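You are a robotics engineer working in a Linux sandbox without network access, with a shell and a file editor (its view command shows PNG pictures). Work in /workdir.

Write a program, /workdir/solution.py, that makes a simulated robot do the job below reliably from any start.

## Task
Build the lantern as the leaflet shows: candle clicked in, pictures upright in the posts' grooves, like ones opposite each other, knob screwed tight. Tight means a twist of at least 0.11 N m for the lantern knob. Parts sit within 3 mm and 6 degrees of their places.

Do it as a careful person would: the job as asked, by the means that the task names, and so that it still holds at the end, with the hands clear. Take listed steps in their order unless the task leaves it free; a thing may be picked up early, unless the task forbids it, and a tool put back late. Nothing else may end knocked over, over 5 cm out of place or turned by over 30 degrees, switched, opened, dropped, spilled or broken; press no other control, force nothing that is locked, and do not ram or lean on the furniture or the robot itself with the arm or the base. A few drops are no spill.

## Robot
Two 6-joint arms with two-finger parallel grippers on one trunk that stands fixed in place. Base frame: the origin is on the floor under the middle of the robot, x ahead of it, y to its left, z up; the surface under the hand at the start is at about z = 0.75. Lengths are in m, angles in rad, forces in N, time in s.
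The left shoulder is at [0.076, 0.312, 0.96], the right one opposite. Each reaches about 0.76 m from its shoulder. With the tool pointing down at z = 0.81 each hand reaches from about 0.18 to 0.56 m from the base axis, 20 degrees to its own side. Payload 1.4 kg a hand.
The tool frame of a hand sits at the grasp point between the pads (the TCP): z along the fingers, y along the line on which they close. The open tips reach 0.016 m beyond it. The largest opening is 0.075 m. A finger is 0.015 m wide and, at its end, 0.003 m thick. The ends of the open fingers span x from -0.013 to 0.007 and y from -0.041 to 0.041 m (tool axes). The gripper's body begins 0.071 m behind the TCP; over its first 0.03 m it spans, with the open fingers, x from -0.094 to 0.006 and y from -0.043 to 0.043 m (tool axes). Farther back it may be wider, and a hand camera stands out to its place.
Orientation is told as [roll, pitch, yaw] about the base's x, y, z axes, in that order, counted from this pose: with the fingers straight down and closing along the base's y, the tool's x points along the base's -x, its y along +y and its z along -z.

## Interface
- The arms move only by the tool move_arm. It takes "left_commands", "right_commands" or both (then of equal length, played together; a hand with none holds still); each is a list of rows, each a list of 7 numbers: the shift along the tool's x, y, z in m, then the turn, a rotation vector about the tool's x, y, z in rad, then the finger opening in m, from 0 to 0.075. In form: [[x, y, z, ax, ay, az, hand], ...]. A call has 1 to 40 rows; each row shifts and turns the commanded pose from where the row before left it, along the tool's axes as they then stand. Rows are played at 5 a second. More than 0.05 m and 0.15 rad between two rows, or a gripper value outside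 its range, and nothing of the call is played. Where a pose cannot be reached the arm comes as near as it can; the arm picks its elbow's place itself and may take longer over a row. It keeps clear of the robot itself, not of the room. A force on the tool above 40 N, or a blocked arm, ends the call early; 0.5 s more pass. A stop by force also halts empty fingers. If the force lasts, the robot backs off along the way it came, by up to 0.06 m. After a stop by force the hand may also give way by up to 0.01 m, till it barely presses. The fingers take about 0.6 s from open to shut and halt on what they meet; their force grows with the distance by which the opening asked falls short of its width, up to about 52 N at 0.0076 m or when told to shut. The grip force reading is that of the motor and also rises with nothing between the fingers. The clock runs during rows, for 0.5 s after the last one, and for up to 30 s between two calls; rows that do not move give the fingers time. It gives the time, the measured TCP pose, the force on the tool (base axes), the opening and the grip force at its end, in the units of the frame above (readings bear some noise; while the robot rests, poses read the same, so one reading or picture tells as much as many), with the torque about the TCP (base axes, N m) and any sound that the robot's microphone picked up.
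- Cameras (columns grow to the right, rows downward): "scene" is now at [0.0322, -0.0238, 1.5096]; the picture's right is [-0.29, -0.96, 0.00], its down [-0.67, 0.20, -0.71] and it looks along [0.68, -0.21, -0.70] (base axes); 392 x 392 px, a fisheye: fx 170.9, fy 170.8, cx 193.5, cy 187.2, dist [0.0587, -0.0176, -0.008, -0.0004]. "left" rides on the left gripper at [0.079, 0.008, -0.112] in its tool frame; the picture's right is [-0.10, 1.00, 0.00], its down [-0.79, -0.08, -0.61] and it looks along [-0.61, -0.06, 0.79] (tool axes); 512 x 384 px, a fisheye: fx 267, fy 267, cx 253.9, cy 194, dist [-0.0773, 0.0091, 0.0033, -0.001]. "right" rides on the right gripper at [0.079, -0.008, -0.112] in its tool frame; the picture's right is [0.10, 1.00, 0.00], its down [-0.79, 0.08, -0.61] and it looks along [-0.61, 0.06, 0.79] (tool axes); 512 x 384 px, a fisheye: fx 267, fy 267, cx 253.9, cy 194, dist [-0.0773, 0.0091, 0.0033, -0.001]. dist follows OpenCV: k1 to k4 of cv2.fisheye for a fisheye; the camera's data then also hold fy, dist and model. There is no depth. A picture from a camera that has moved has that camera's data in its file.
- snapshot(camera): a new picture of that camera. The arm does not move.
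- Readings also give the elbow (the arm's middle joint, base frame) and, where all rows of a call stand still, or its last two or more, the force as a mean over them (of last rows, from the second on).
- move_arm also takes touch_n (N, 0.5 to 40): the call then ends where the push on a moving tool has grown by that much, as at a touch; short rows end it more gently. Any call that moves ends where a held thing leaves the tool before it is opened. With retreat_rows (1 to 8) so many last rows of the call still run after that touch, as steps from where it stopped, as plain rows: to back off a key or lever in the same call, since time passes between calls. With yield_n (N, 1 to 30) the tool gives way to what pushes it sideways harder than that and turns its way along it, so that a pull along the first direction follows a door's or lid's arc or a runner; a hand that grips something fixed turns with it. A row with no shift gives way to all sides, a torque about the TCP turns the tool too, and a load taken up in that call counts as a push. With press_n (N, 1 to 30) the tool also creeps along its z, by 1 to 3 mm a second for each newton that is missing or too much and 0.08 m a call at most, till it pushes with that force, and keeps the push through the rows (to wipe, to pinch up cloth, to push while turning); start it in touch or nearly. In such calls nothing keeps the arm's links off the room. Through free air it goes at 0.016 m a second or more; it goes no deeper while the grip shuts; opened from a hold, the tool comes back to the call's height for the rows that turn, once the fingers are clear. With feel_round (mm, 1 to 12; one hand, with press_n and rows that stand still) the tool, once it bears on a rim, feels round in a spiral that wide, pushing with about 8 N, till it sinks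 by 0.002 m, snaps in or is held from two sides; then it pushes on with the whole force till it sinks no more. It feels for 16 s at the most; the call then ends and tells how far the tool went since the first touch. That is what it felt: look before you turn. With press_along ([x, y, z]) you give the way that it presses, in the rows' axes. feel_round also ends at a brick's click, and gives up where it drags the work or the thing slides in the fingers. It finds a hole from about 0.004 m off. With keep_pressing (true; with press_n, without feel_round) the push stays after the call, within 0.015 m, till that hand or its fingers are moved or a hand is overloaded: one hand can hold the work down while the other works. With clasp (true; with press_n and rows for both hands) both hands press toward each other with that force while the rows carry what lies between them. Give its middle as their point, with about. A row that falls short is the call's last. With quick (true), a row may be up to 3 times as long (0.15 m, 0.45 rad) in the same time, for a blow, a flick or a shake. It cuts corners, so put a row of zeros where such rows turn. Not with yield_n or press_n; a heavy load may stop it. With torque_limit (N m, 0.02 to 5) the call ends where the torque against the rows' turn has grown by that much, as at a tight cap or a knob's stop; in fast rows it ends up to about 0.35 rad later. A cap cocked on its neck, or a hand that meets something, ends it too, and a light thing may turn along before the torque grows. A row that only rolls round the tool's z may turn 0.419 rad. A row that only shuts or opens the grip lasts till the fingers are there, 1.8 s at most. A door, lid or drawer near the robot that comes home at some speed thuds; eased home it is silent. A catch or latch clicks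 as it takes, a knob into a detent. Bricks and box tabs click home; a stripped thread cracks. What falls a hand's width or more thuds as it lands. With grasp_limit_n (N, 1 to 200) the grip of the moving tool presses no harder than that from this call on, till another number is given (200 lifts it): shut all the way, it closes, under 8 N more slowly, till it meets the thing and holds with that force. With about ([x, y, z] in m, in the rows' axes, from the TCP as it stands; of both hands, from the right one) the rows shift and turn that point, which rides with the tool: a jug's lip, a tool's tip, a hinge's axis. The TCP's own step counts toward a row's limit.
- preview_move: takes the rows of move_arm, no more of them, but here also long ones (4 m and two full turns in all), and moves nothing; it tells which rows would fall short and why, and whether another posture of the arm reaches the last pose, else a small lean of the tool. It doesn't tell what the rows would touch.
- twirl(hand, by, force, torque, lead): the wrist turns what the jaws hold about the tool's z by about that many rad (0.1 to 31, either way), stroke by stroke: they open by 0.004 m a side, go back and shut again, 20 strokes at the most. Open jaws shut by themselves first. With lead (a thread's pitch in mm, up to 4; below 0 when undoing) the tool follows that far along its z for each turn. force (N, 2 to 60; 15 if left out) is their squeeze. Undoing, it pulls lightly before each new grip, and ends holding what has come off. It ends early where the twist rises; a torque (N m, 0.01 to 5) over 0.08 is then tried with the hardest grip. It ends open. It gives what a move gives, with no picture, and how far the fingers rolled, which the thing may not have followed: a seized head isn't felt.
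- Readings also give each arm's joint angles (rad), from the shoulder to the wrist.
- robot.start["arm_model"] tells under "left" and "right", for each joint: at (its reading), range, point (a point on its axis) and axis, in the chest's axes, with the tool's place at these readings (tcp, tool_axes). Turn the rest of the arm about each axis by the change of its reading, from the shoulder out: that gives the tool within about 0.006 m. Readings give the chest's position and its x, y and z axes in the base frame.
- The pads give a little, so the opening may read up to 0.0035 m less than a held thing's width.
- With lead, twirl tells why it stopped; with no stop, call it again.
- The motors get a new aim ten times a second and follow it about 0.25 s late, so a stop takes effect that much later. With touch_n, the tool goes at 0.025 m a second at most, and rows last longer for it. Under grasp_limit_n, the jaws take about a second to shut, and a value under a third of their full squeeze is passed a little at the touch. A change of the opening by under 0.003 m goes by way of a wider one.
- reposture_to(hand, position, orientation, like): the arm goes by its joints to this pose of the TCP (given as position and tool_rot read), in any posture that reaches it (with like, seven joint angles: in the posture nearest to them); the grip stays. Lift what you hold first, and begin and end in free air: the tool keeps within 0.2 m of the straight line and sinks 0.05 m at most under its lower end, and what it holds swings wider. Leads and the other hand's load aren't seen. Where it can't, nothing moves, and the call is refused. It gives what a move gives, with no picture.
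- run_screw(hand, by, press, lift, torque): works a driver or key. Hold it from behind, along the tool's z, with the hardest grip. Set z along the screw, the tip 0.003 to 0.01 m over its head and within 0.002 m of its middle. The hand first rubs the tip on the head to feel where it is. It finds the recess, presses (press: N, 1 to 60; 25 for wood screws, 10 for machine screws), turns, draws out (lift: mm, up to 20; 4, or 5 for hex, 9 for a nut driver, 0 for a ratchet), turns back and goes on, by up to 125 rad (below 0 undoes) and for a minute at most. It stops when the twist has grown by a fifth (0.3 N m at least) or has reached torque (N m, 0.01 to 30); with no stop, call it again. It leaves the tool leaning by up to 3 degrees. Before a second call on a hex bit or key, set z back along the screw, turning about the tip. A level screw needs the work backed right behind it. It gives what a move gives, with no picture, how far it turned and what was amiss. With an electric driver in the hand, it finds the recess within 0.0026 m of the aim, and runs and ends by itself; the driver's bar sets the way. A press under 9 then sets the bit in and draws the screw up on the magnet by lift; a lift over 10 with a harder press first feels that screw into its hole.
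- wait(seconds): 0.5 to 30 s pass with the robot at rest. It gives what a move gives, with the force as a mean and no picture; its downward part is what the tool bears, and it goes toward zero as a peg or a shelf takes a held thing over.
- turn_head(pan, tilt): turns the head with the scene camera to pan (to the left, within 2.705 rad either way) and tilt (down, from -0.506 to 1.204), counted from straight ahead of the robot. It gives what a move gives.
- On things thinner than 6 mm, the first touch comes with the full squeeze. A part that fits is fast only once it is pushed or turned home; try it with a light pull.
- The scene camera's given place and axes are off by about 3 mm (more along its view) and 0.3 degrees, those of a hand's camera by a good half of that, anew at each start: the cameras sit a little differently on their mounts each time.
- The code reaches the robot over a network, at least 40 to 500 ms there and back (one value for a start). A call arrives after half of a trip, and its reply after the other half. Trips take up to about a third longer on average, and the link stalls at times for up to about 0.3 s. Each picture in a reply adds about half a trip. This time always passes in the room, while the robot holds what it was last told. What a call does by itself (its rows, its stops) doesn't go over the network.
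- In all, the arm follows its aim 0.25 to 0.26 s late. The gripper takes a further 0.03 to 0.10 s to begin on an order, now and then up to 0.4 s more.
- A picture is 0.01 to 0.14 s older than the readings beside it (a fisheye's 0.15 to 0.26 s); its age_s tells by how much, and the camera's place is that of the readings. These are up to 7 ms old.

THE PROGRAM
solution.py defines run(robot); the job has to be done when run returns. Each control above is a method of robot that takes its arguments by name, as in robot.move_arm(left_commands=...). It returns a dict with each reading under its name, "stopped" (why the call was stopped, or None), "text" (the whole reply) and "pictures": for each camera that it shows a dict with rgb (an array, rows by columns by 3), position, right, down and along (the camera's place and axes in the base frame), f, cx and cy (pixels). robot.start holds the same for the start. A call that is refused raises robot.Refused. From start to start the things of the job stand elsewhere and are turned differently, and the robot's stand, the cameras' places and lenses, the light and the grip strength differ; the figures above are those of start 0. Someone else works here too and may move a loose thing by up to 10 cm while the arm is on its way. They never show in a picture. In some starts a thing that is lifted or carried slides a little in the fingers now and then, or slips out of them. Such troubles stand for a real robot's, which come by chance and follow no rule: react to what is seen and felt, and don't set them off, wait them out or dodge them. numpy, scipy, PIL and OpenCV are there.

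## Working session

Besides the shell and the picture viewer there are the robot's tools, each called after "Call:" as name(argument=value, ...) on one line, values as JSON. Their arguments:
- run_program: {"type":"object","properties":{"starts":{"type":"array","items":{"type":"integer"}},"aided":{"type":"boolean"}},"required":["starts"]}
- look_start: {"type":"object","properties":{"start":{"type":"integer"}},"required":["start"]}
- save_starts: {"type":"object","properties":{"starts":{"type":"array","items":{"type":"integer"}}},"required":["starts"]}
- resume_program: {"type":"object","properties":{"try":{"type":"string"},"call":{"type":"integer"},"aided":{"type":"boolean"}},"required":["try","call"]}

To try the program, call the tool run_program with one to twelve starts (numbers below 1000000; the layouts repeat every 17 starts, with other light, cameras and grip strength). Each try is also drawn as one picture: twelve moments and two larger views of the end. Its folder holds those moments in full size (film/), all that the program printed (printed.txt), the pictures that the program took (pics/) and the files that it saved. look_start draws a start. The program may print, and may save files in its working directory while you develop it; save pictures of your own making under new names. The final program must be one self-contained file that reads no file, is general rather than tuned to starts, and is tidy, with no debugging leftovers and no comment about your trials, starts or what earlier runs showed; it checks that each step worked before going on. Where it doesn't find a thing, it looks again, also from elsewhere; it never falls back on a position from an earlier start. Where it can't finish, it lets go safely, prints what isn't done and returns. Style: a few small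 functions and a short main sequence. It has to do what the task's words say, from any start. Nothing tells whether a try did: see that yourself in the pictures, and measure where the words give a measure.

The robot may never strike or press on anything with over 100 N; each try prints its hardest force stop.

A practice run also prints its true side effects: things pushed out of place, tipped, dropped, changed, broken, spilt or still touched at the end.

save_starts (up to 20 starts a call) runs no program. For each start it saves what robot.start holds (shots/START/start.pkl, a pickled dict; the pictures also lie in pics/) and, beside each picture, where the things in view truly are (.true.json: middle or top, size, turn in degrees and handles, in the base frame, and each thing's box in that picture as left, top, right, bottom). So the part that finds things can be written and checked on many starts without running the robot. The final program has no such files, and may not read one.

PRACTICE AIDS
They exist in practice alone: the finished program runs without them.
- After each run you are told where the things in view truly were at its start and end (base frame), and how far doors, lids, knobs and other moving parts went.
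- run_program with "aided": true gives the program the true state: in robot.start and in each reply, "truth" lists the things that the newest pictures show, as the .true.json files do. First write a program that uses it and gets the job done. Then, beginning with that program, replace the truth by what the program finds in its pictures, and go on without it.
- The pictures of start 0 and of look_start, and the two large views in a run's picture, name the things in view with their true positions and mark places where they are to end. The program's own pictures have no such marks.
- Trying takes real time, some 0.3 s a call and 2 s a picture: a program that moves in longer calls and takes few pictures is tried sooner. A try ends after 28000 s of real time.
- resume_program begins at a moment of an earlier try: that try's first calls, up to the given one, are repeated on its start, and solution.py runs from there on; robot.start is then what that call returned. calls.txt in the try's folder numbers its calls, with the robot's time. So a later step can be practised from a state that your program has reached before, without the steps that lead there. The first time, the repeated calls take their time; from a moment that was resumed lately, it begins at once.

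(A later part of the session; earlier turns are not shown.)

```bash
cd /workdir; ls; wc -l src/*.py dev/*.py | tail -80; cat src/a_geometry.py src/b_shapes.py
```

```text
dev
pics
runs
shots
solution.py
src
start0
   129 src/a_geometry.py
   138 src/b_shapes.py
   100 src/c_view.py
   180 src/d_world.py
   169 src/e_arm.py
   259 src/f_bench.py
   412 src/g_build.py
    95 src/h_job.py
     4 dev/build.py
    23 dev/c1.py
    12 dev/c2.py
     9 dev/col.py
     5 dev/core.py
    14 dev/draw.py
    54 dev/dry.py
    33 dev/e1.py
    35 dev/e2.py
    24 dev/e3.py
    11 dev/e4.py
     4 dev/ed.py
    15 dev/f1.py
    21 dev/f2.py
    83 dev/hooks.py
    17 dev/k0.py
    61 dev/kin.py
    39 dev/kin_core.py
    29 dev/lib0.py
    40 dev/lib1.py
    12 dev/m0.py
    14 dev/m1.py
    12 dev/m2.py
    15 dev/m3.py
     7 dev/m4.py
    18 dev/m5.py
   104 dev/m6.py
   111 dev/m7.py
    14 dev/mont.py
    17 dev/rp.py
    34 dev/t1.py
     9 dev/t2.py
    30 dev/t3.py
     6 dev/t4.py
    11 dev/t5.py
    23 dev/t6.py
    14 dev/t7.py
    19 dev/t8.py
    14 dev/t9.py
     7 dev/tab.py
   230 dev/vis0.py
    29 dev/x1.py
    19 dev/x2.py
    15 dev/x3.py
    10 dev/xp1.py
    11 dev/xp2.py
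    16 dev/xp3.py
    19 dev/xp4.py
    17 dev/xp5.py
    19 dev/xp6.py
     7 dev/xp7.py
    32 dev/xp8.py
     6 dev/y1.py
    17 dev/y2.py
    16 dev/y3.py
     6 dev/y4.py
     9 dev/z1.py
    19 dev/z10.py
     6 dev/z11.py
     3 dev/z12.py
    15 dev/z13.py
    28 dev/z14.py
    18 dev/z15.py
     8 dev/z2.py
    15 dev/z3.py
    10 dev/z4.py
    18 dev/z5.py
     9 dev/z6.py
    17 dev/z7.py
    12 dev/z8.py
    16 dev/z9.py
  3178 total
"""Builds the lantern kit with two arms.

Every part has a block model. The models are fitted to the pictures, and one Kalman filter keeps
the poses of the parts together with the errors of the arms and cameras. Grips and paths are
planned on these models, and every step is checked by a new look.
"""
import collections
import contextlib
import copy
import functools
import itertools

import cv2
import numpy as np
from numpy.linalg import inv, norm
from scipy import ndimage
from scipy.spatial import ConvexHull
from scipy.spatial.transform import Rotation

MM, DEG = 1e-3, np.pi / 180
TABLE = 0.75
OPEN = 0.075
SIDE = {'left': 1, 'right': -1}
RNG = np.random.default_rng(0)


class Failed(Exception):
    """A step did not work."""


# ---------------------------------------------------------------- poses

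def turn(axis, angle):
    """Rotation about x, y or z (0, 1, 2) as a 4 x 4 pose."""
    T, i, j = np.eye(4), (axis + 1) % 3, (axis + 2) % 3
    T[i, i] = T[j, j] = np.cos(angle)
    T[j, i], T[i, j] = np.sin(angle), -np.sin(angle)
    return T


def at(x=0.0, y=0.0, z=0.0, yaw=0.0):
    T = turn(2, yaw)
    T[:3, 3] = x, y, z
    return T


def twist(v):
    """The pose with shift v[:3] and rotation vector v[3:]."""
    T = at(*v[:3])
    T[:3, :3] = cv2.Rodrigues(np.array(v[3:], float))[0]
    return T


def untwist(T):
    return np.r_[T[:3, 3], Rotation.from_matrix(T[:3, :3]).as_rotvec()]


def adjoint(T):
    """Carries a small motion from the axes of T to those that T is given in."""
    A = np.kron(np.eye(2), T[:3, :3])
    A[:3, 3:] = np.cross(T[:3, 3], T[:3, :3].T).T
    return A


def put(T, points):
    return np.asarray(points) @ T[:3, :3].T + T[:3, 3]


def unit(v):
    return v / np.maximum(norm(v, axis=-1, keepdims=True), 1e-12)


def heading(T):
    return np.arctan2(T[1, 0], T[0, 0])


def wrap(angle, period=2 * np.pi):
    return (angle + period / 2) % period - period / 2


def spread(*sigmas):
    """Covariance of a pose from its standard errors in mm (x, y, z) and degrees (about x, y, z)."""
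    return np.diag((np.array(sigmas) * np.repeat([MM, DEG], 3)) ** 2)


# ---------------------------------------------------------------- kinematics

DOWN = np.diag([-1.0, 1, -1, 1])
JOINT_LOW = np.array([-2.58, -1.535, 0.45, -1.535, 0.035, -2.059])
JOINT_HIGH = np.array([3.02, 2.059, 3.054, 1.535, 3.106, 2.059])


def forward(side, q):
    """Tool pose at the joint angles q, with a point on each joint's axis and its direction."""
    links = [(2, -side * q[0], (0.06, 0.3 * side, 0.96), -side), (1, q[1], (0.02, 0, 0), 1),
             (1, q[2] - np.pi / 2, (0, 0, 0.264), 1), (1, q[3] - np.pi / 2, (0.245, 0, 0.06), 1),
             (0, side * (q[4] - np.pi / 2), (0, 0, -0.074), side), (2, side * q[5], (0, 0, 0), side)]
    T, points, axes = np.eye(4), [], []
    for axis, angle, offset, sense in links:
        T = T @ at(*offset) @ turn(axis, angle)
        points.append(T[:3, 3])
        axes.append(sense * T[:3, axis])
    return T @ DOWN @ at(0.044, 0, 0.1663), np.array(points), np.array(axes)


def backward(side, T):
    """Joint angles for a tool pose; out of reach, the elbow comes out nearly straight."""
    wrist = put(T, [-0.044, 0, -0.1663]) - [0.06, 0.3 * side, 0.96]
    azimuth = np.arctan2(wrist[1], wrist[0])
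    Q = turn(2, -azimuth) @ T
    pitch, out = np.arctan2(Q[0, 2], -Q[2, 2]), np.arcsin(np.clip(Q[1, 2], -1, 1))
    u, v = norm(wrist[:2]) - 0.02 - 0.074 * np.sin(pitch), wrist[2] + 0.074 * np.cos(pitch)
    upper, fore = 0.264, np.hypot(0.245, 0.06)
    bend = np.arccos(np.clip((u * u + v * v - upper ** 2 - fore ** 2) / (2 * upper * fore), -1, 0.99))
    shoulder = np.arctan2(u, v) - np.arctan2(fore * np.sin(bend), upper + fore * np.cos(bend))
    elbow = bend + np.arctan2(0.06, 0.245)
    roll = heading(turn(0, -out) @ turn(1, pitch) @ Q @ DOWN)
    return np.array([-side * azimuth, shoulder, elbow, np.pi - pitch - shoulder - elbow,
                     np.pi / 2 + side * out, side * roll])


def leeway(q):
    """How far the joints are from their ends, the elbow from being nearly straight."""
    return min((q - JOINT_LOW).min(), (JOINT_HIGH - q).min())


def tool(x, y, z, yaw, tilt):
    """Tool pose whose fingers point down, and forward by tilt in the direction yaw."""
    return at(x, y, z, yaw) @ turn(1, -tilt) @ DOWN


# ---------------------------------------------------------------- models of the things (mm)

# colour against the table's: mean and deviation of log red/green, log blue/green and log green
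COLOURS = {'brown': ((0.33, -0.12, -1.05), (0.12, 0.09, 0.45)), 'red': ((0.85, -0.2, -1.15), (0.22, 0.16, 0.4)),
           'green': ((-0.45, -0.2, -0.4), (0.18, 0.1, 0.3)), 'brass': ((0.23, -0.8, -0.6), (0.12, 0.28, 0.45)),
           'yellow': ((0.23, -0.8, -0.3), (0.1, 0.3, 0.35)), 'white': ((0.01, -0.05, 0.45), (0.05, 0.06, 0.17)),
           'paper': ((0.12, -0.11, -0.15), (0.06, 0.07, 0.3)), 'wood': ((0.17, -0.26, -0.03), (0.06, 0.08, 0.3)),
           'flame': ((0.38, -0.85, -0.5), (0.1, 0.26, 0.45)), 'black': ((0.0, 0.05, -1.7), (0.1, 0.12, 0.5)),
           'wax': ((0.025, -0.07, 0.0), (0.04, 0.06, 0.55))}
SHARP, SOFT, SKIN = range(3)       # kinds of lines: edges that show, lines that don't, lines that show a face's colour
CORNERS = np.array([(1, 1), (-1, 1), (-1, -1), (1, -1)])


def hues(*names):
    return np.array([list(COLOURS).index(name) for name in names])


def box(length, width=None, x=0, y=0):
    return CORNERS * [length / 2, (width or length) / 2] + [x, y]


def disc(diameter, sides=24):
    angles = np.arange(sides) * 2 * np.pi / sides
    return diameter / 2 * np.c_[np.cos(angles), np.sin(angles)]


def block(colour, outline, z0, z1, top=None, shows='lusft'):
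    """A prism or frustum; shows tells what can be made out: lower, upper and side edges, faces, top."""
    A, B = (np.c_[o, np.full(len(o), z)] * MM for o, z in ((outline, z0), (outline if top is None else top, z1)))
    A2, B2 = np.roll(A, -1, 0), np.roll(B, -1, 0)
    faces, up = unit(np.cross(B2 - A, B - A2)), np.tile([0, 0, 1.0], (len(A), 1))
    lines = {'l': (A, A2, faces, -up), 'u': (B, B2, faces, up), 's': (A, B, faces, np.roll(faces, 1, 0)),
             'f': ((A + B) / 2, (A2 + B2) / 2, faces, faces), 't': (0.7 * B + 0.3 * B.mean(0), 0.7 * B2 + 0.3 * B.mean(0), up, up)}
    edges = [(*line, colour, SOFT if key not in shows else SKIN if key in 'ft' else SHARP)
             for key in lines for line in zip(*lines[key])]
    bounds = np.r_[np.eye(3), -np.eye(3)]
    planes = np.r_[ConvexHull(np.r_[A, B]).equations, np.c_[bounds, -(np.r_[A, B] @ bounds.T).max(0)]]
    return edges, np.unique(planes.round(6), axis=0)


def hole(outline, z):
    A = np.c_[outline, np.full(len(outline), z)] * MM
    return [(a, b, (0, 0, 1), (0, 0, 1), 'black', SHARP) for a, b in zip(A, np.roll(A, -1, 0))], None


class Shape:
    """Convex solids, and points along their edges with the edge's direction and its two faces."""

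    def __init__(self, *pieces, step=2 * MM):
        solids = [solid for _, solid in pieces if solid is not None]
        self.planes, self.firsts = np.concatenate(solids), np.cumsum([0] + [len(s) for s in solids[:-1]])
        start, end, face1, face2, colour, kind = map(np.array, zip(*(e for edges, _ in pieces for e in edges)))
        counts = np.maximum(1, np.round(norm(end - start, axis=1) / step - 0.6)).astype(int)
        i = np.repeat(np.arange(len(counts)), counts)
        share = np.concatenate([np.arange(1, n + 1) / (n + 1) for n in counts])
        self.points = start[i] + share[:, None] * (end - start)[i]
        self.along, self.face1, self.face2 = unit(end - start)[i], face1[i], face2[i]
        self.colour, self.kind = hues(*colour)[i], kind[i]
        bend = (self.face1 * self.face2).sum(1)
        self.crease = (bend < 0.8) | (bend > 0.99999)
        self.middle = (self.points.min(0) + self.points.max(0)) / 2
        self.radius = norm(self.points - self.middle, axis=1).max()

    def skin(self, close):
        """The points whose colour tells the thing. The candle is a white spot from afar, a flame on wax from close by."""
        return (self.kind == SKIN) & ~np.isin(self.colour, hues('white') if close else hues('flame', 'wax'))

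    def grown(self, margin):
        shape = copy.copy(self)
        shape.planes, shape.radius = self.planes - [0, 0, 0, margin], self.radius + margin
        return shape

    def distance(self, points):
        """Roughly how far each point lies outside (below 0: inside)."""
        return np.maximum.reduceat(self.planes[:, :3] @ points.T + self.planes[:, 3:], self.firsts).min(0)

    def hides(self, eye, points, margin):
        """Which lines of sight pass through one of the solids, grown by the margin."""
        rate = self.planes[:, :3] @ (points - eye).T + 1e-12
        cut = (margin - self.planes @ np.r_[eye, 1])[:, None] / rate
        leaves = np.minimum.reduceat(np.where(rate > 0, cut, 1), self.firsts)
        enters = np.maximum.reduceat(np.where(rate < 0, cut, 0), self.firsts)
        return (np.minimum(leaves, 1) > np.maximum(enters, 0)).any(0)


def roof(width, eave, collar, z0, z1):
    return Shape(block('green', box(width), 0, eave, shows='lu'), block('green', box(width), eave, 0.6 * z0, box(collar), 'f'),
                 block('red', box(collar), z0, z1), hole(box(14.6), z1))


@functools.lru_cache(None)
def hand_shape(opening):
    """Fingers, body, wrist and camera in the tool's axes, at an opening in mm."""
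    levels = [(-69, 8, -94, 22), (-55, 10, -75, 21), (-30, 7.5, -36, 13.6), (-5, 5, -21.4, 8), (15.5, 6.5, -5.5, 3)]
    pieces = [block('black', box(100, 86, -44), -101, -71), block('black', box(75, 75, -44), -200, -101),
              block('black', box(46, 50, 90), -155, -118)]
    for sign in (1, -1):
        rings = [(box(near - far, thick, (near + far) / 2, sign * (opening + thick) / 2), z) for z, near, far, thick in levels]
        pieces += [block('black', a, z0, z1, b) for (a, z0), (b, z1) in zip(rings, rings[1:])]
    return Shape(*pieces, step=5 * MM)


PITCH = 46.1
POST_SECTION = np.array([(8, 8), (2, 8), (2, 4), (-2, 4), (-2, 8), (-8, 8), (-8, -8), (8, -8), (8, -2), (4, -2), (4, 2), (8, 2)])
SHAPES = {
    'base': Shape(block('brown', box(132), 0, 8), block('brown', box(120), 8, 21), block('brass', disc(41), 21, 30, shows='lus'),
                  hole(disc(36.8), 30), *(hole(box(7.6) + PITCH * c, 21) for c in CORNERS)),
    'candle': Shape(block('wax', disc(34), 0, 33), block('white', disc(34), 32, 33, shows='t'),
                    block('flame', disc(5, 12), 35, 40, disc(8.6, 12), 's'),
                    block('flame', disc(8.6, 12), 40, 47, disc(6, 12), 'sf'), block('flame', disc(6, 12), 47, 55, disc(1, 12), 's')),
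    'post': Shape(block('red', POST_SECTION, 11.3, 112, shows='lusf'), block('red', box(6.8), 0, 11.3, shows='s'),
                  block('red', box(6.8), 112, 121.3, shows='s'), block('red', box(6.8), 121.3, 123, box(5.5), 'u')),
    'blossom panel': Shape(block('paper', box(83, 3), 0, 100, shows='lusf')),
    'fish panel': Shape(block('yellow', box(83, 3), 0, 100, shows='lusf')),
    'top frame': Shape(block('brown', box(116), 0, 11), block('brown', box(13.6), 11, 75, shows='lusf'),
                       block('brass', disc(4.5, 12), 75, 89, shows='lus'),
                       *(hole(box(size) + pitch * c, 11) for size, pitch in ((7.6, PITCH), (25, 21.6)) for c in CORNERS)),
    'large roof': roof(146, 2, 34, 22, 36),
    'small roof': roof(94, 1, 26, 18, 30),
    'knob': Shape(block('brass', disc(20), 0, 16, shows='lsf'), block('brass', disc(27.4), 16, 27),
                  block('brass', disc(26), 27, 32, disc(10), 'sf'), block('brass', disc(10), 32, 38, disc(4), 'sf')),
    'rack': Shape(block('wood', box(280, 230), 0, 4, shows='ut'), block('wood', box(205, 39, -22, -85), 4, 20, shows='lus'),
                  *(block('wood', box(14, 68, 52 * i - 102, 40), 4, 20, shows='') for i in range(4)), step=5 * MM),
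    'leaflet': Shape(block('white', box(120, 410, 260, -275), 0, 250, box(10, 410, 300, -275)), step=20 * MM),
    'robot': Shape(block('black', box(400, 1000, -45), 700, 890), block('black', box(100, 100, -60), 890, 1400),
                   block('black', box(900, 2000, 580), 700, 750),
                   *(block('black', disc(130, 8) + [60, y], 890, 1020) for y in (300, -300)), step=50 * MM),
}
# the match at which a thing counts as seen, in the order in which things are fitted to a picture
SEEN = {'base': 0.6, 'large roof': 0.7, 'top frame': 0.6, 'small roof': 0.7, 'rack': 0.45, 'post': 0.6,
        'fish panel': 0.45, 'blossom panel': 0.4, 'knob': 0.55, 'candle': 0.38}
ROUND = ('candle', 'knob')
LEAN = {'base': 0.1, 'rack': 0.1, 'candle': 5, 'knob': 3}      # by how many degrees a thing may stand askew, if not by 1
UPRIGHT = np.eye(4)
LYING = {'candle': at(-0.0165, 0, 0.017) @ turn(1, np.pi / 2), 'knob': at(-0.02, 0, 0.01) @ turn(1, 81 * DEG),
         'post': at(-0.0615, 0, 0.008) @ turn(1, np.pi / 2)}
```

```bash
cd /workdir; cat src/c_view.py src/d_world.py
```

```text
# ---------------------------------------------------------------- pictures

def lookup(image, uv):
    flat = uv.reshape(len(uv), -1, 2).astype(np.float32)
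    values = cv2.remap(image, flat, None, cv2.INTER_LINEAR, borderMode=cv2.BORDER_REPLICATE)
    return values.reshape(uv.shape[:-1] + image.shape[2:])


def picture_pose(picture):
    U, _, V = np.linalg.svd(np.c_[picture['right'], picture['down'], picture['along']])
    T = at(*picture['position'])
    T[:3, :3] = U @ V
    return T


def project(picture, points):
    """Pixels of points given in the axes of a fisheye camera."""
    radius = np.maximum(np.hypot(points[..., 0], points[..., 1]), 1e-9)
    angle = np.minimum(np.arctan2(radius, points[..., 2]), 1.5)
    bent = angle * np.polyval(np.r_[picture['dist'][::-1], 1], angle ** 2)
    return points[..., :2] * (bent / radius)[..., None] * [picture['f'], picture['fy']] + [picture['cx'], picture['cy']]


def usable(picture, uv):
    """Which pixels show the room, rather than the lens's rim or the gripper's own body."""
    height, width = picture['rgb'].shape[:2]
    u, v = np.moveaxis(uv, -1, 0)
    inside = (u > 3) & (u < width - 4) & (v > 3) & (v < height - 4) & (np.hypot(u - picture['cx'], v - picture['cy']) < 260)
    return inside & ((width == height) | (v < 260) | (u < 90) | (u > 425))


def table_grid(z=TABLE, step=5 * MM):
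    return np.stack(np.meshgrid(np.arange(0.15, 0.8, step), np.arange(-0.7, 0.6, step), [z], indexing='ij'), -1)[:, :, 0]


def table_colour(picture):
    """The colour in which this camera shows the grey table."""
    uv = project(picture, put(inv(picture_pose(picture)), table_grid()[30:100].reshape(-1, 3)))
    colours = lookup(cv2.blur(picture['rgb'].astype(np.float32), (3, 3)), uv[usable(picture, uv)]) + 1
    colours = colours[colours[:, 1] > 0.6 * np.median(colours[:, 1])]
    tints, tint = np.log(colours / colours[:, 1:2]), np.array([0.07, 0, -0.1])
    for width in (0.15, 0.1, 0.06, 0.06):
        alike = np.abs(tints - tint).max(1) < width
        tint = np.median(tints[alike], axis=0)
    return np.median(colours[alike], axis=0).astype(np.float32)


class View:
    """A picture made ready for matching: its logarithm and how like each colour its pixels are."""

    def __init__(self, picture, camera):
        self.picture, self.camera, self.blurred = picture, camera, {}
        self.image = cv2.GaussianBlur(picture['rgb'].astype(np.float32), (0, 0), 0.6) / camera.grey
        self.log = np.log(self.image + 0.04)
        red, green, blue = np.moveaxis(self.log, -1, 0)
        tone = np.dstack([red - green, blue - green, green])
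        self.likeness = np.float32([np.exp(-0.25 * (((tone - mean) / sd) ** 2).sum(2)) for mean, sd in COLOURS.values()])

    def match(self, edges, uv, blur):
        """Per edge point at the pixels uv: is there an edge, with the thing's colour on its inner side?"""
        if blur not in self.blurred:
            stack = self.likeness.reshape(-1, self.log.shape[1])
            self.blurred[blur] = [cv2.GaussianBlur(m, (0, 0), 0.6 * blur) for m in (self.log, stack)]
        log, likeness = self.blurred[blur]
        outer, inner = uv + blur * edges['normal'], uv - blur * edges['normal']
        step = norm(lookup(log, outer) - lookup(log, inner), axis=-1)
        page = np.outer(edges['colour'], [0, len(log)])
        contrast = lookup(likeness, inner + page) - lookup(likeness, outer + page)
        return step / (step + 0.2) + contrast * edges['outline']

    def search(self, edges, cov):
        """The change of state, among those that cov allows, that lays the edges best on the picture."""
        edges = {key: value[::1 + len(value) // 200] for key, value in edges.items()}
        values, vectors = np.linalg.eigh(cov)
        root = vectors * np.sqrt(values.clip(0))
        motion = (edges['rates'] @ root).reshape(-1, len(cov))
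        _, sizes, modes = np.linalg.svd(motion / np.sqrt(len(edges['uv'])), full_matrices=False)
        sizes, modes = sizes[:12], modes[:12]
        tries = np.r_[np.zeros((1, len(sizes))), 1.3 * RNG.normal(size=(1200 if sizes[0] > 3 else 200, len(sizes)))]
        for blur in [b for b in (8, 5, 3, 2) if b < sizes[0] / 2] + [1.4, 1, 1]:
            uv = edges['uv'] + (tries @ modes @ motion.T).reshape(len(tries), -1, 2)
            score = self.match(edges, uv, blur).mean(1) - 0.004 * (tries ** 2).sum(1)
            best = tries[np.argsort(-score)[:20]]
            jitter = RNG.normal(size=(280, len(sizes))) / np.hypot(2, 2 * sizes / blur)
            tries = np.r_[best, np.repeat(best, 14, axis=0) + jitter]
        return root @ modes.T @ best[0]

    def offsets(self, edges, reach):
        """How far along its normal each edge point is from an edge in the picture, and how plain that is."""
        steps, normal = np.arange(-reach - 1, reach + 1.1, 0.5), edges['normal'][:, None]
        line = edges['uv'][:, None] + steps[:, None] * normal
        profile = np.mean([lookup(self.image, line + k * normal[..., ::-1] * [1, -1]) for k in (-1, 0, 1)], axis=0)
        slope = norm(profile[:, 2:] - profile[:, :-2], axis=2)
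        before, here, after = slope[:, :-2], slope[:, 1:-1], slope[:, 2:]
        plain = here / (here + 0.15 * profile[:, 2:-2].mean(2) + 0.025) * ((here > before) & (here >= after))
        pick = np.arange(len(line)), (plain * np.exp(-(steps[2:-2] / reach) ** 2)).argmax(1)
        fraction = 0.25 * (before - after) / np.minimum(before - 2 * here + after, -1e-6)
        return (steps[2:-2] + fraction.clip(-0.5, 0.5))[pick], plain[pick]


# ---------------------------------------------------------------- the filter

class Node:
    """A thing with a pose in its parent's axes. Its entries in the filter are small changes of that pose."""
    size = 6

    def __init__(self, world, name, parent=None):
        self.world, self.name, self.parent = world, name, parent
        self.local, self.rest = np.eye(4), UPRIGHT
        self.shape, self.errors = SHAPES.get(name), np.zeros(self.size - 6)
        self.known = self.sighted = False
        self.slot = np.arange(self.size) + len(world.cov)
        world.cov = np.pad(world.cov, (0, self.size))
        world.nodes.append(self)

    @property
    def pose(self):
        return self.local if self.parent is None else self.parent.pose @ self.local

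    def rates(self):
        """How the pose moves, in the base frame, with each entry of the filter."""
        J = np.zeros((6, len(self.world.cov))) if self.parent is None else self.parent.rates()
        J[:, self.slot[:6]] += adjoint(self.pose)
        return J

    def set(self, parent, local, cov):
        self.parent, self.local, self.known = parent, local, True
        self.world.cov[self.slot[:6]] = self.world.cov[:, self.slot[:6]] = 0
        self.loosen(cov)

    def stand(self, foot, rest, cov):
        """Takes the thing to rest on the table: foot is a level pose there, rest the thing's pose in its axes."""
        A, self.rest = adjoint(inv(rest)), rest
        self.set(None, at(*foot[:2, 3], TABLE + 2 * MM, heading(foot)) @ rest, A @ cov @ A.T)

    @property
    def foot(self):
        return self.pose @ inv(self.rest)

    def loosen(self, cov):
        self.world.cov[np.ix_(self.slot[:6], self.slot[:6])] += cov

    def family(self):
        return [self] + [m for n in self.world.nodes if n.parent is self and n.known for m in n.family()]


class World:
    def __init__(self):
        self.nodes, self.cov, self.trial, self.edge = [], np.zeros((0, 0)), [], 0.0

    def things(self):
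        return [n for n in self.nodes if n.shape and n.known and (n.parent is None or n.parent.known)]

    def state(self):
        return [(n.local, n.errors) for n in self.nodes]

    def move_to(self, state, change):
        for n, (local, errors) in zip(self.nodes, state):
            n.local, n.errors = local @ twist(change[n.slot[:6]]), errors + change[n.slot[6:]]

    def edges(self, view, node):
        """The node's edge points that show in the view, and how their pixels move with the filter's entries."""
        shape, camera = node.shape, view.camera
        T = inv(camera.pose) @ node.pose
        sight = inv(T)[:3, 3] - shape.points
        front1, front2 = (sight * shape.face1).sum(1) > 0, (sight * shape.face2).sum(1) > 0
        shows = (shape.kind == SHARP) & ((front1 != front2) | (front1 & shape.crease))
        i = np.flatnonzero(shows & usable(view.picture, project(view.picture, put(T, shape.points))))
        i = i[~hidden(camera.pose, put(node.pose, shape.points[i]), self.things())]
        points = shape.points[i]
        uv = project(view.picture, put(T, points))
        slopes = np.stack([project(view.picture, put(T, points + 1e-5 * e)) - uv for e in np.eye(3)], -1) / 1e-5
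        normal = unit(np.einsum('nij,nj->ni', slopes, shape.along[i]))[:, ::-1] * [1, -1]
        outward = np.einsum('ni,nij,nj->n', normal, slopes, shape.face1[i] + shape.face2[i])
        rates = np.concatenate([slopes, np.cross(points[:, None], slopes)], -1)
        return dict(uv=uv, normal=normal * np.where(outward < 0, -1, 1)[:, None], share=np.full(len(i), 1 / max(1, shows.sum())),
                    colour=shape.colour[i], outline=(front1 != front2)[i], height=points[:, 2],
                    rates=rates @ adjoint(inv(node.pose)) @ (node.rates() - camera.rates()))

    def tone(self, view, node):
        """From 0 to 1: do those faces of the node that show have their colours?"""
        shape, skin, T = node.shape, node.shape.skin(view.camera.parent), inv(view.camera.pose) @ node.pose
        front = (unit(inv(T)[:3, 3] - shape.points) * shape.face1).sum(1) > 0.2
        i = np.flatnonzero(skin & front & usable(view.picture, project(view.picture, put(T, shape.points))))
        i = i[~hidden(view.camera.pose, put(node.pose, shape.points[i]), self.things())]
        uv, colours = project(view.picture, put(T, shape.points[i])), shape.colour[i]
        if not node.sighted and set(colours) != set(shape.colour[skin]):
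            return 0.0
        tones = [lookup(view.likeness[c], uv[colours == c]).mean() for c in np.unique(colours)]
        return np.sqrt(min([0.2, *tones]) / 0.2)

    def fit(self, view, nodes, needed=np.inf, share=0.15):
        """Fits the nodes to the view and tells how well they match, or None if less than share of them
        shows. A match of at least needed goes into the filter."""
        def all_edges():
            parts = [self.edges(view, node) for node in nodes]
            return {key: np.concatenate([p[key] for p in parts]) for key in parts[0]}

        state, edges = self.state(), all_edges()
        self.trial = state
        if edges['share'].sum() < share * len(nodes):
            return None
        change, score = view.search(edges, self.cov), 0
        for reach in (3, 2, 2, None):
            self.move_to(state, change)
            edges = all_edges()
            if edges['share'].sum() < share * len(nodes):
                break
            if reach is None:
                tones = [1 if n.parent and n.parent.name in SIDE else self.tone(view, n) for n in nodes]
                score = view.match(edges, edges['uv'][None], 1).mean() * np.mean(tones)
                if nodes[0].name in ROUND and not nodes[0].sighted and view.camera.parent:
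                    score *= min(1, np.mean(np.abs(view.offsets(edges, 3)[0]) < 0.8) / 0.65)
                break
            offsets, plain = view.offsets(edges, reach)
            weights = plain ** 2 / (1 + (4 * offsets / reach) ** 2)
            weights *= 4 / (1 + weights.sum() / 40)
            A = np.einsum('ni,nij->nj', edges['normal'], edges['rates'])
            cov = self.cov @ inv(np.eye(len(self.cov)) + (A.T * weights) @ A @ self.cov)
            change = cov @ (A.T * weights) @ (offsets + A @ change)
        self.trial = self.state()
        if score >= needed:
            self.cov = (cov + cov.T) / 2
        else:
            self.move_to(state, 0 * change)
        return score

    def follow(self, view, node, cov):
        """Allows for a move of about cov, if the node matches the view clearly better after one."""
        before, still = self.cov.copy(), self.fit(view, [node])
        if still is not None:
            node.loosen(cov)
            needed = max(still + 0.07, SEEN[node.name])
            if (self.fit(view, [node], needed) or 0) < needed:
                self.cov = before

    def spots(self, view, node, rest, count):
        """Places on the table where the view shows patches of the node's colours, in their sizes."""
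        others = [t for t in self.things() if t not in node.family() and t.name != 'rack']
        skin, merit = node.shape.skin(view.camera.parent) & (node.shape.colour != hues('wax')), 1
        for colour in np.unique(node.shape.colour[skin]):
            points = put(rest, node.shape.points[node.shape.colour == colour])
            grid = table_grid(TABLE + 2 * MM + np.median(put(rest, node.shape.points[skin & (node.shape.colour == colour)])[:, 2]))
            uv = project(view.picture, put(inv(view.camera.pose), grid))
            taken = hidden(view.camera.pose, grid.reshape(-1, 3), others, 5 * MM).reshape(uv.shape[:2])
            likeness = lookup(view.likeness[colour], uv) * (usable(view.picture, uv) & ~taken & (grid[..., 0] > self.edge))
            radius = np.ptp(points[:, 0]) / 2 / (5 * MM)
            span = np.arange(-int(1.5 * radius + 6), int(1.5 * radius + 6) + 1)
            out = np.hypot(span[:, None], span)
            patch, ring = out < radius, np.abs(out - max(5, 1.5 * radius + 2)) < 1.5
            around = cv2.dilate(likeness, np.uint8(ring)) if radius < 4 else cv2.filter2D(likeness, -1, ring / ring.sum())
            merit = merit * (cv2.filter2D(likeness, -1, patch / patch.sum()) + 0.01) * (1 - around)
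        peaks = merit == ndimage.maximum_filter(merit, 9)
        return grid[peaks][np.argsort(-merit[peaks])[:count], :2]


def gap(bodies, obstacles, least=0.03):
    """The least distance between the bodies and the obstacles (shapes with poses), up to least."""
    for (shape, T), (other, U) in itertools.product(bodies, obstacles):
        V = inv(U) @ T
        if other.distance(put(V, shape.middle[None]))[0] < shape.radius + least:
            least = min(least, other.distance(put(V, shape.points[::3])).min(), shape.distance(put(inv(V), other.points[::3])).min())
    return least


def hidden(camera, points, things, margin=-0.2 * MM):
    """Which points the things hide from a camera at this pose."""
    lost, eye = np.zeros(len(points), bool), camera[:3, 3]
    rays, ranges = unit(points - eye), norm(points - eye, axis=1)
    for thing in (t for t in things if t.name != 'robot'):
        T, radius = thing.pose, thing.shape.radius + margin
        middle = put(T, thing.shape.middle) - eye
        depth = rays @ middle
        near = ~lost & (middle @ middle - depth ** 2 < radius ** 2) & (depth - radius < ranges)
        if near.any():
            T = inv(T)
            lost[near] = thing.shape.hides(put(T, eye), put(T, points[near]), 1.8 * MM if thing.name in SIDE else margin)
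    return lost
```

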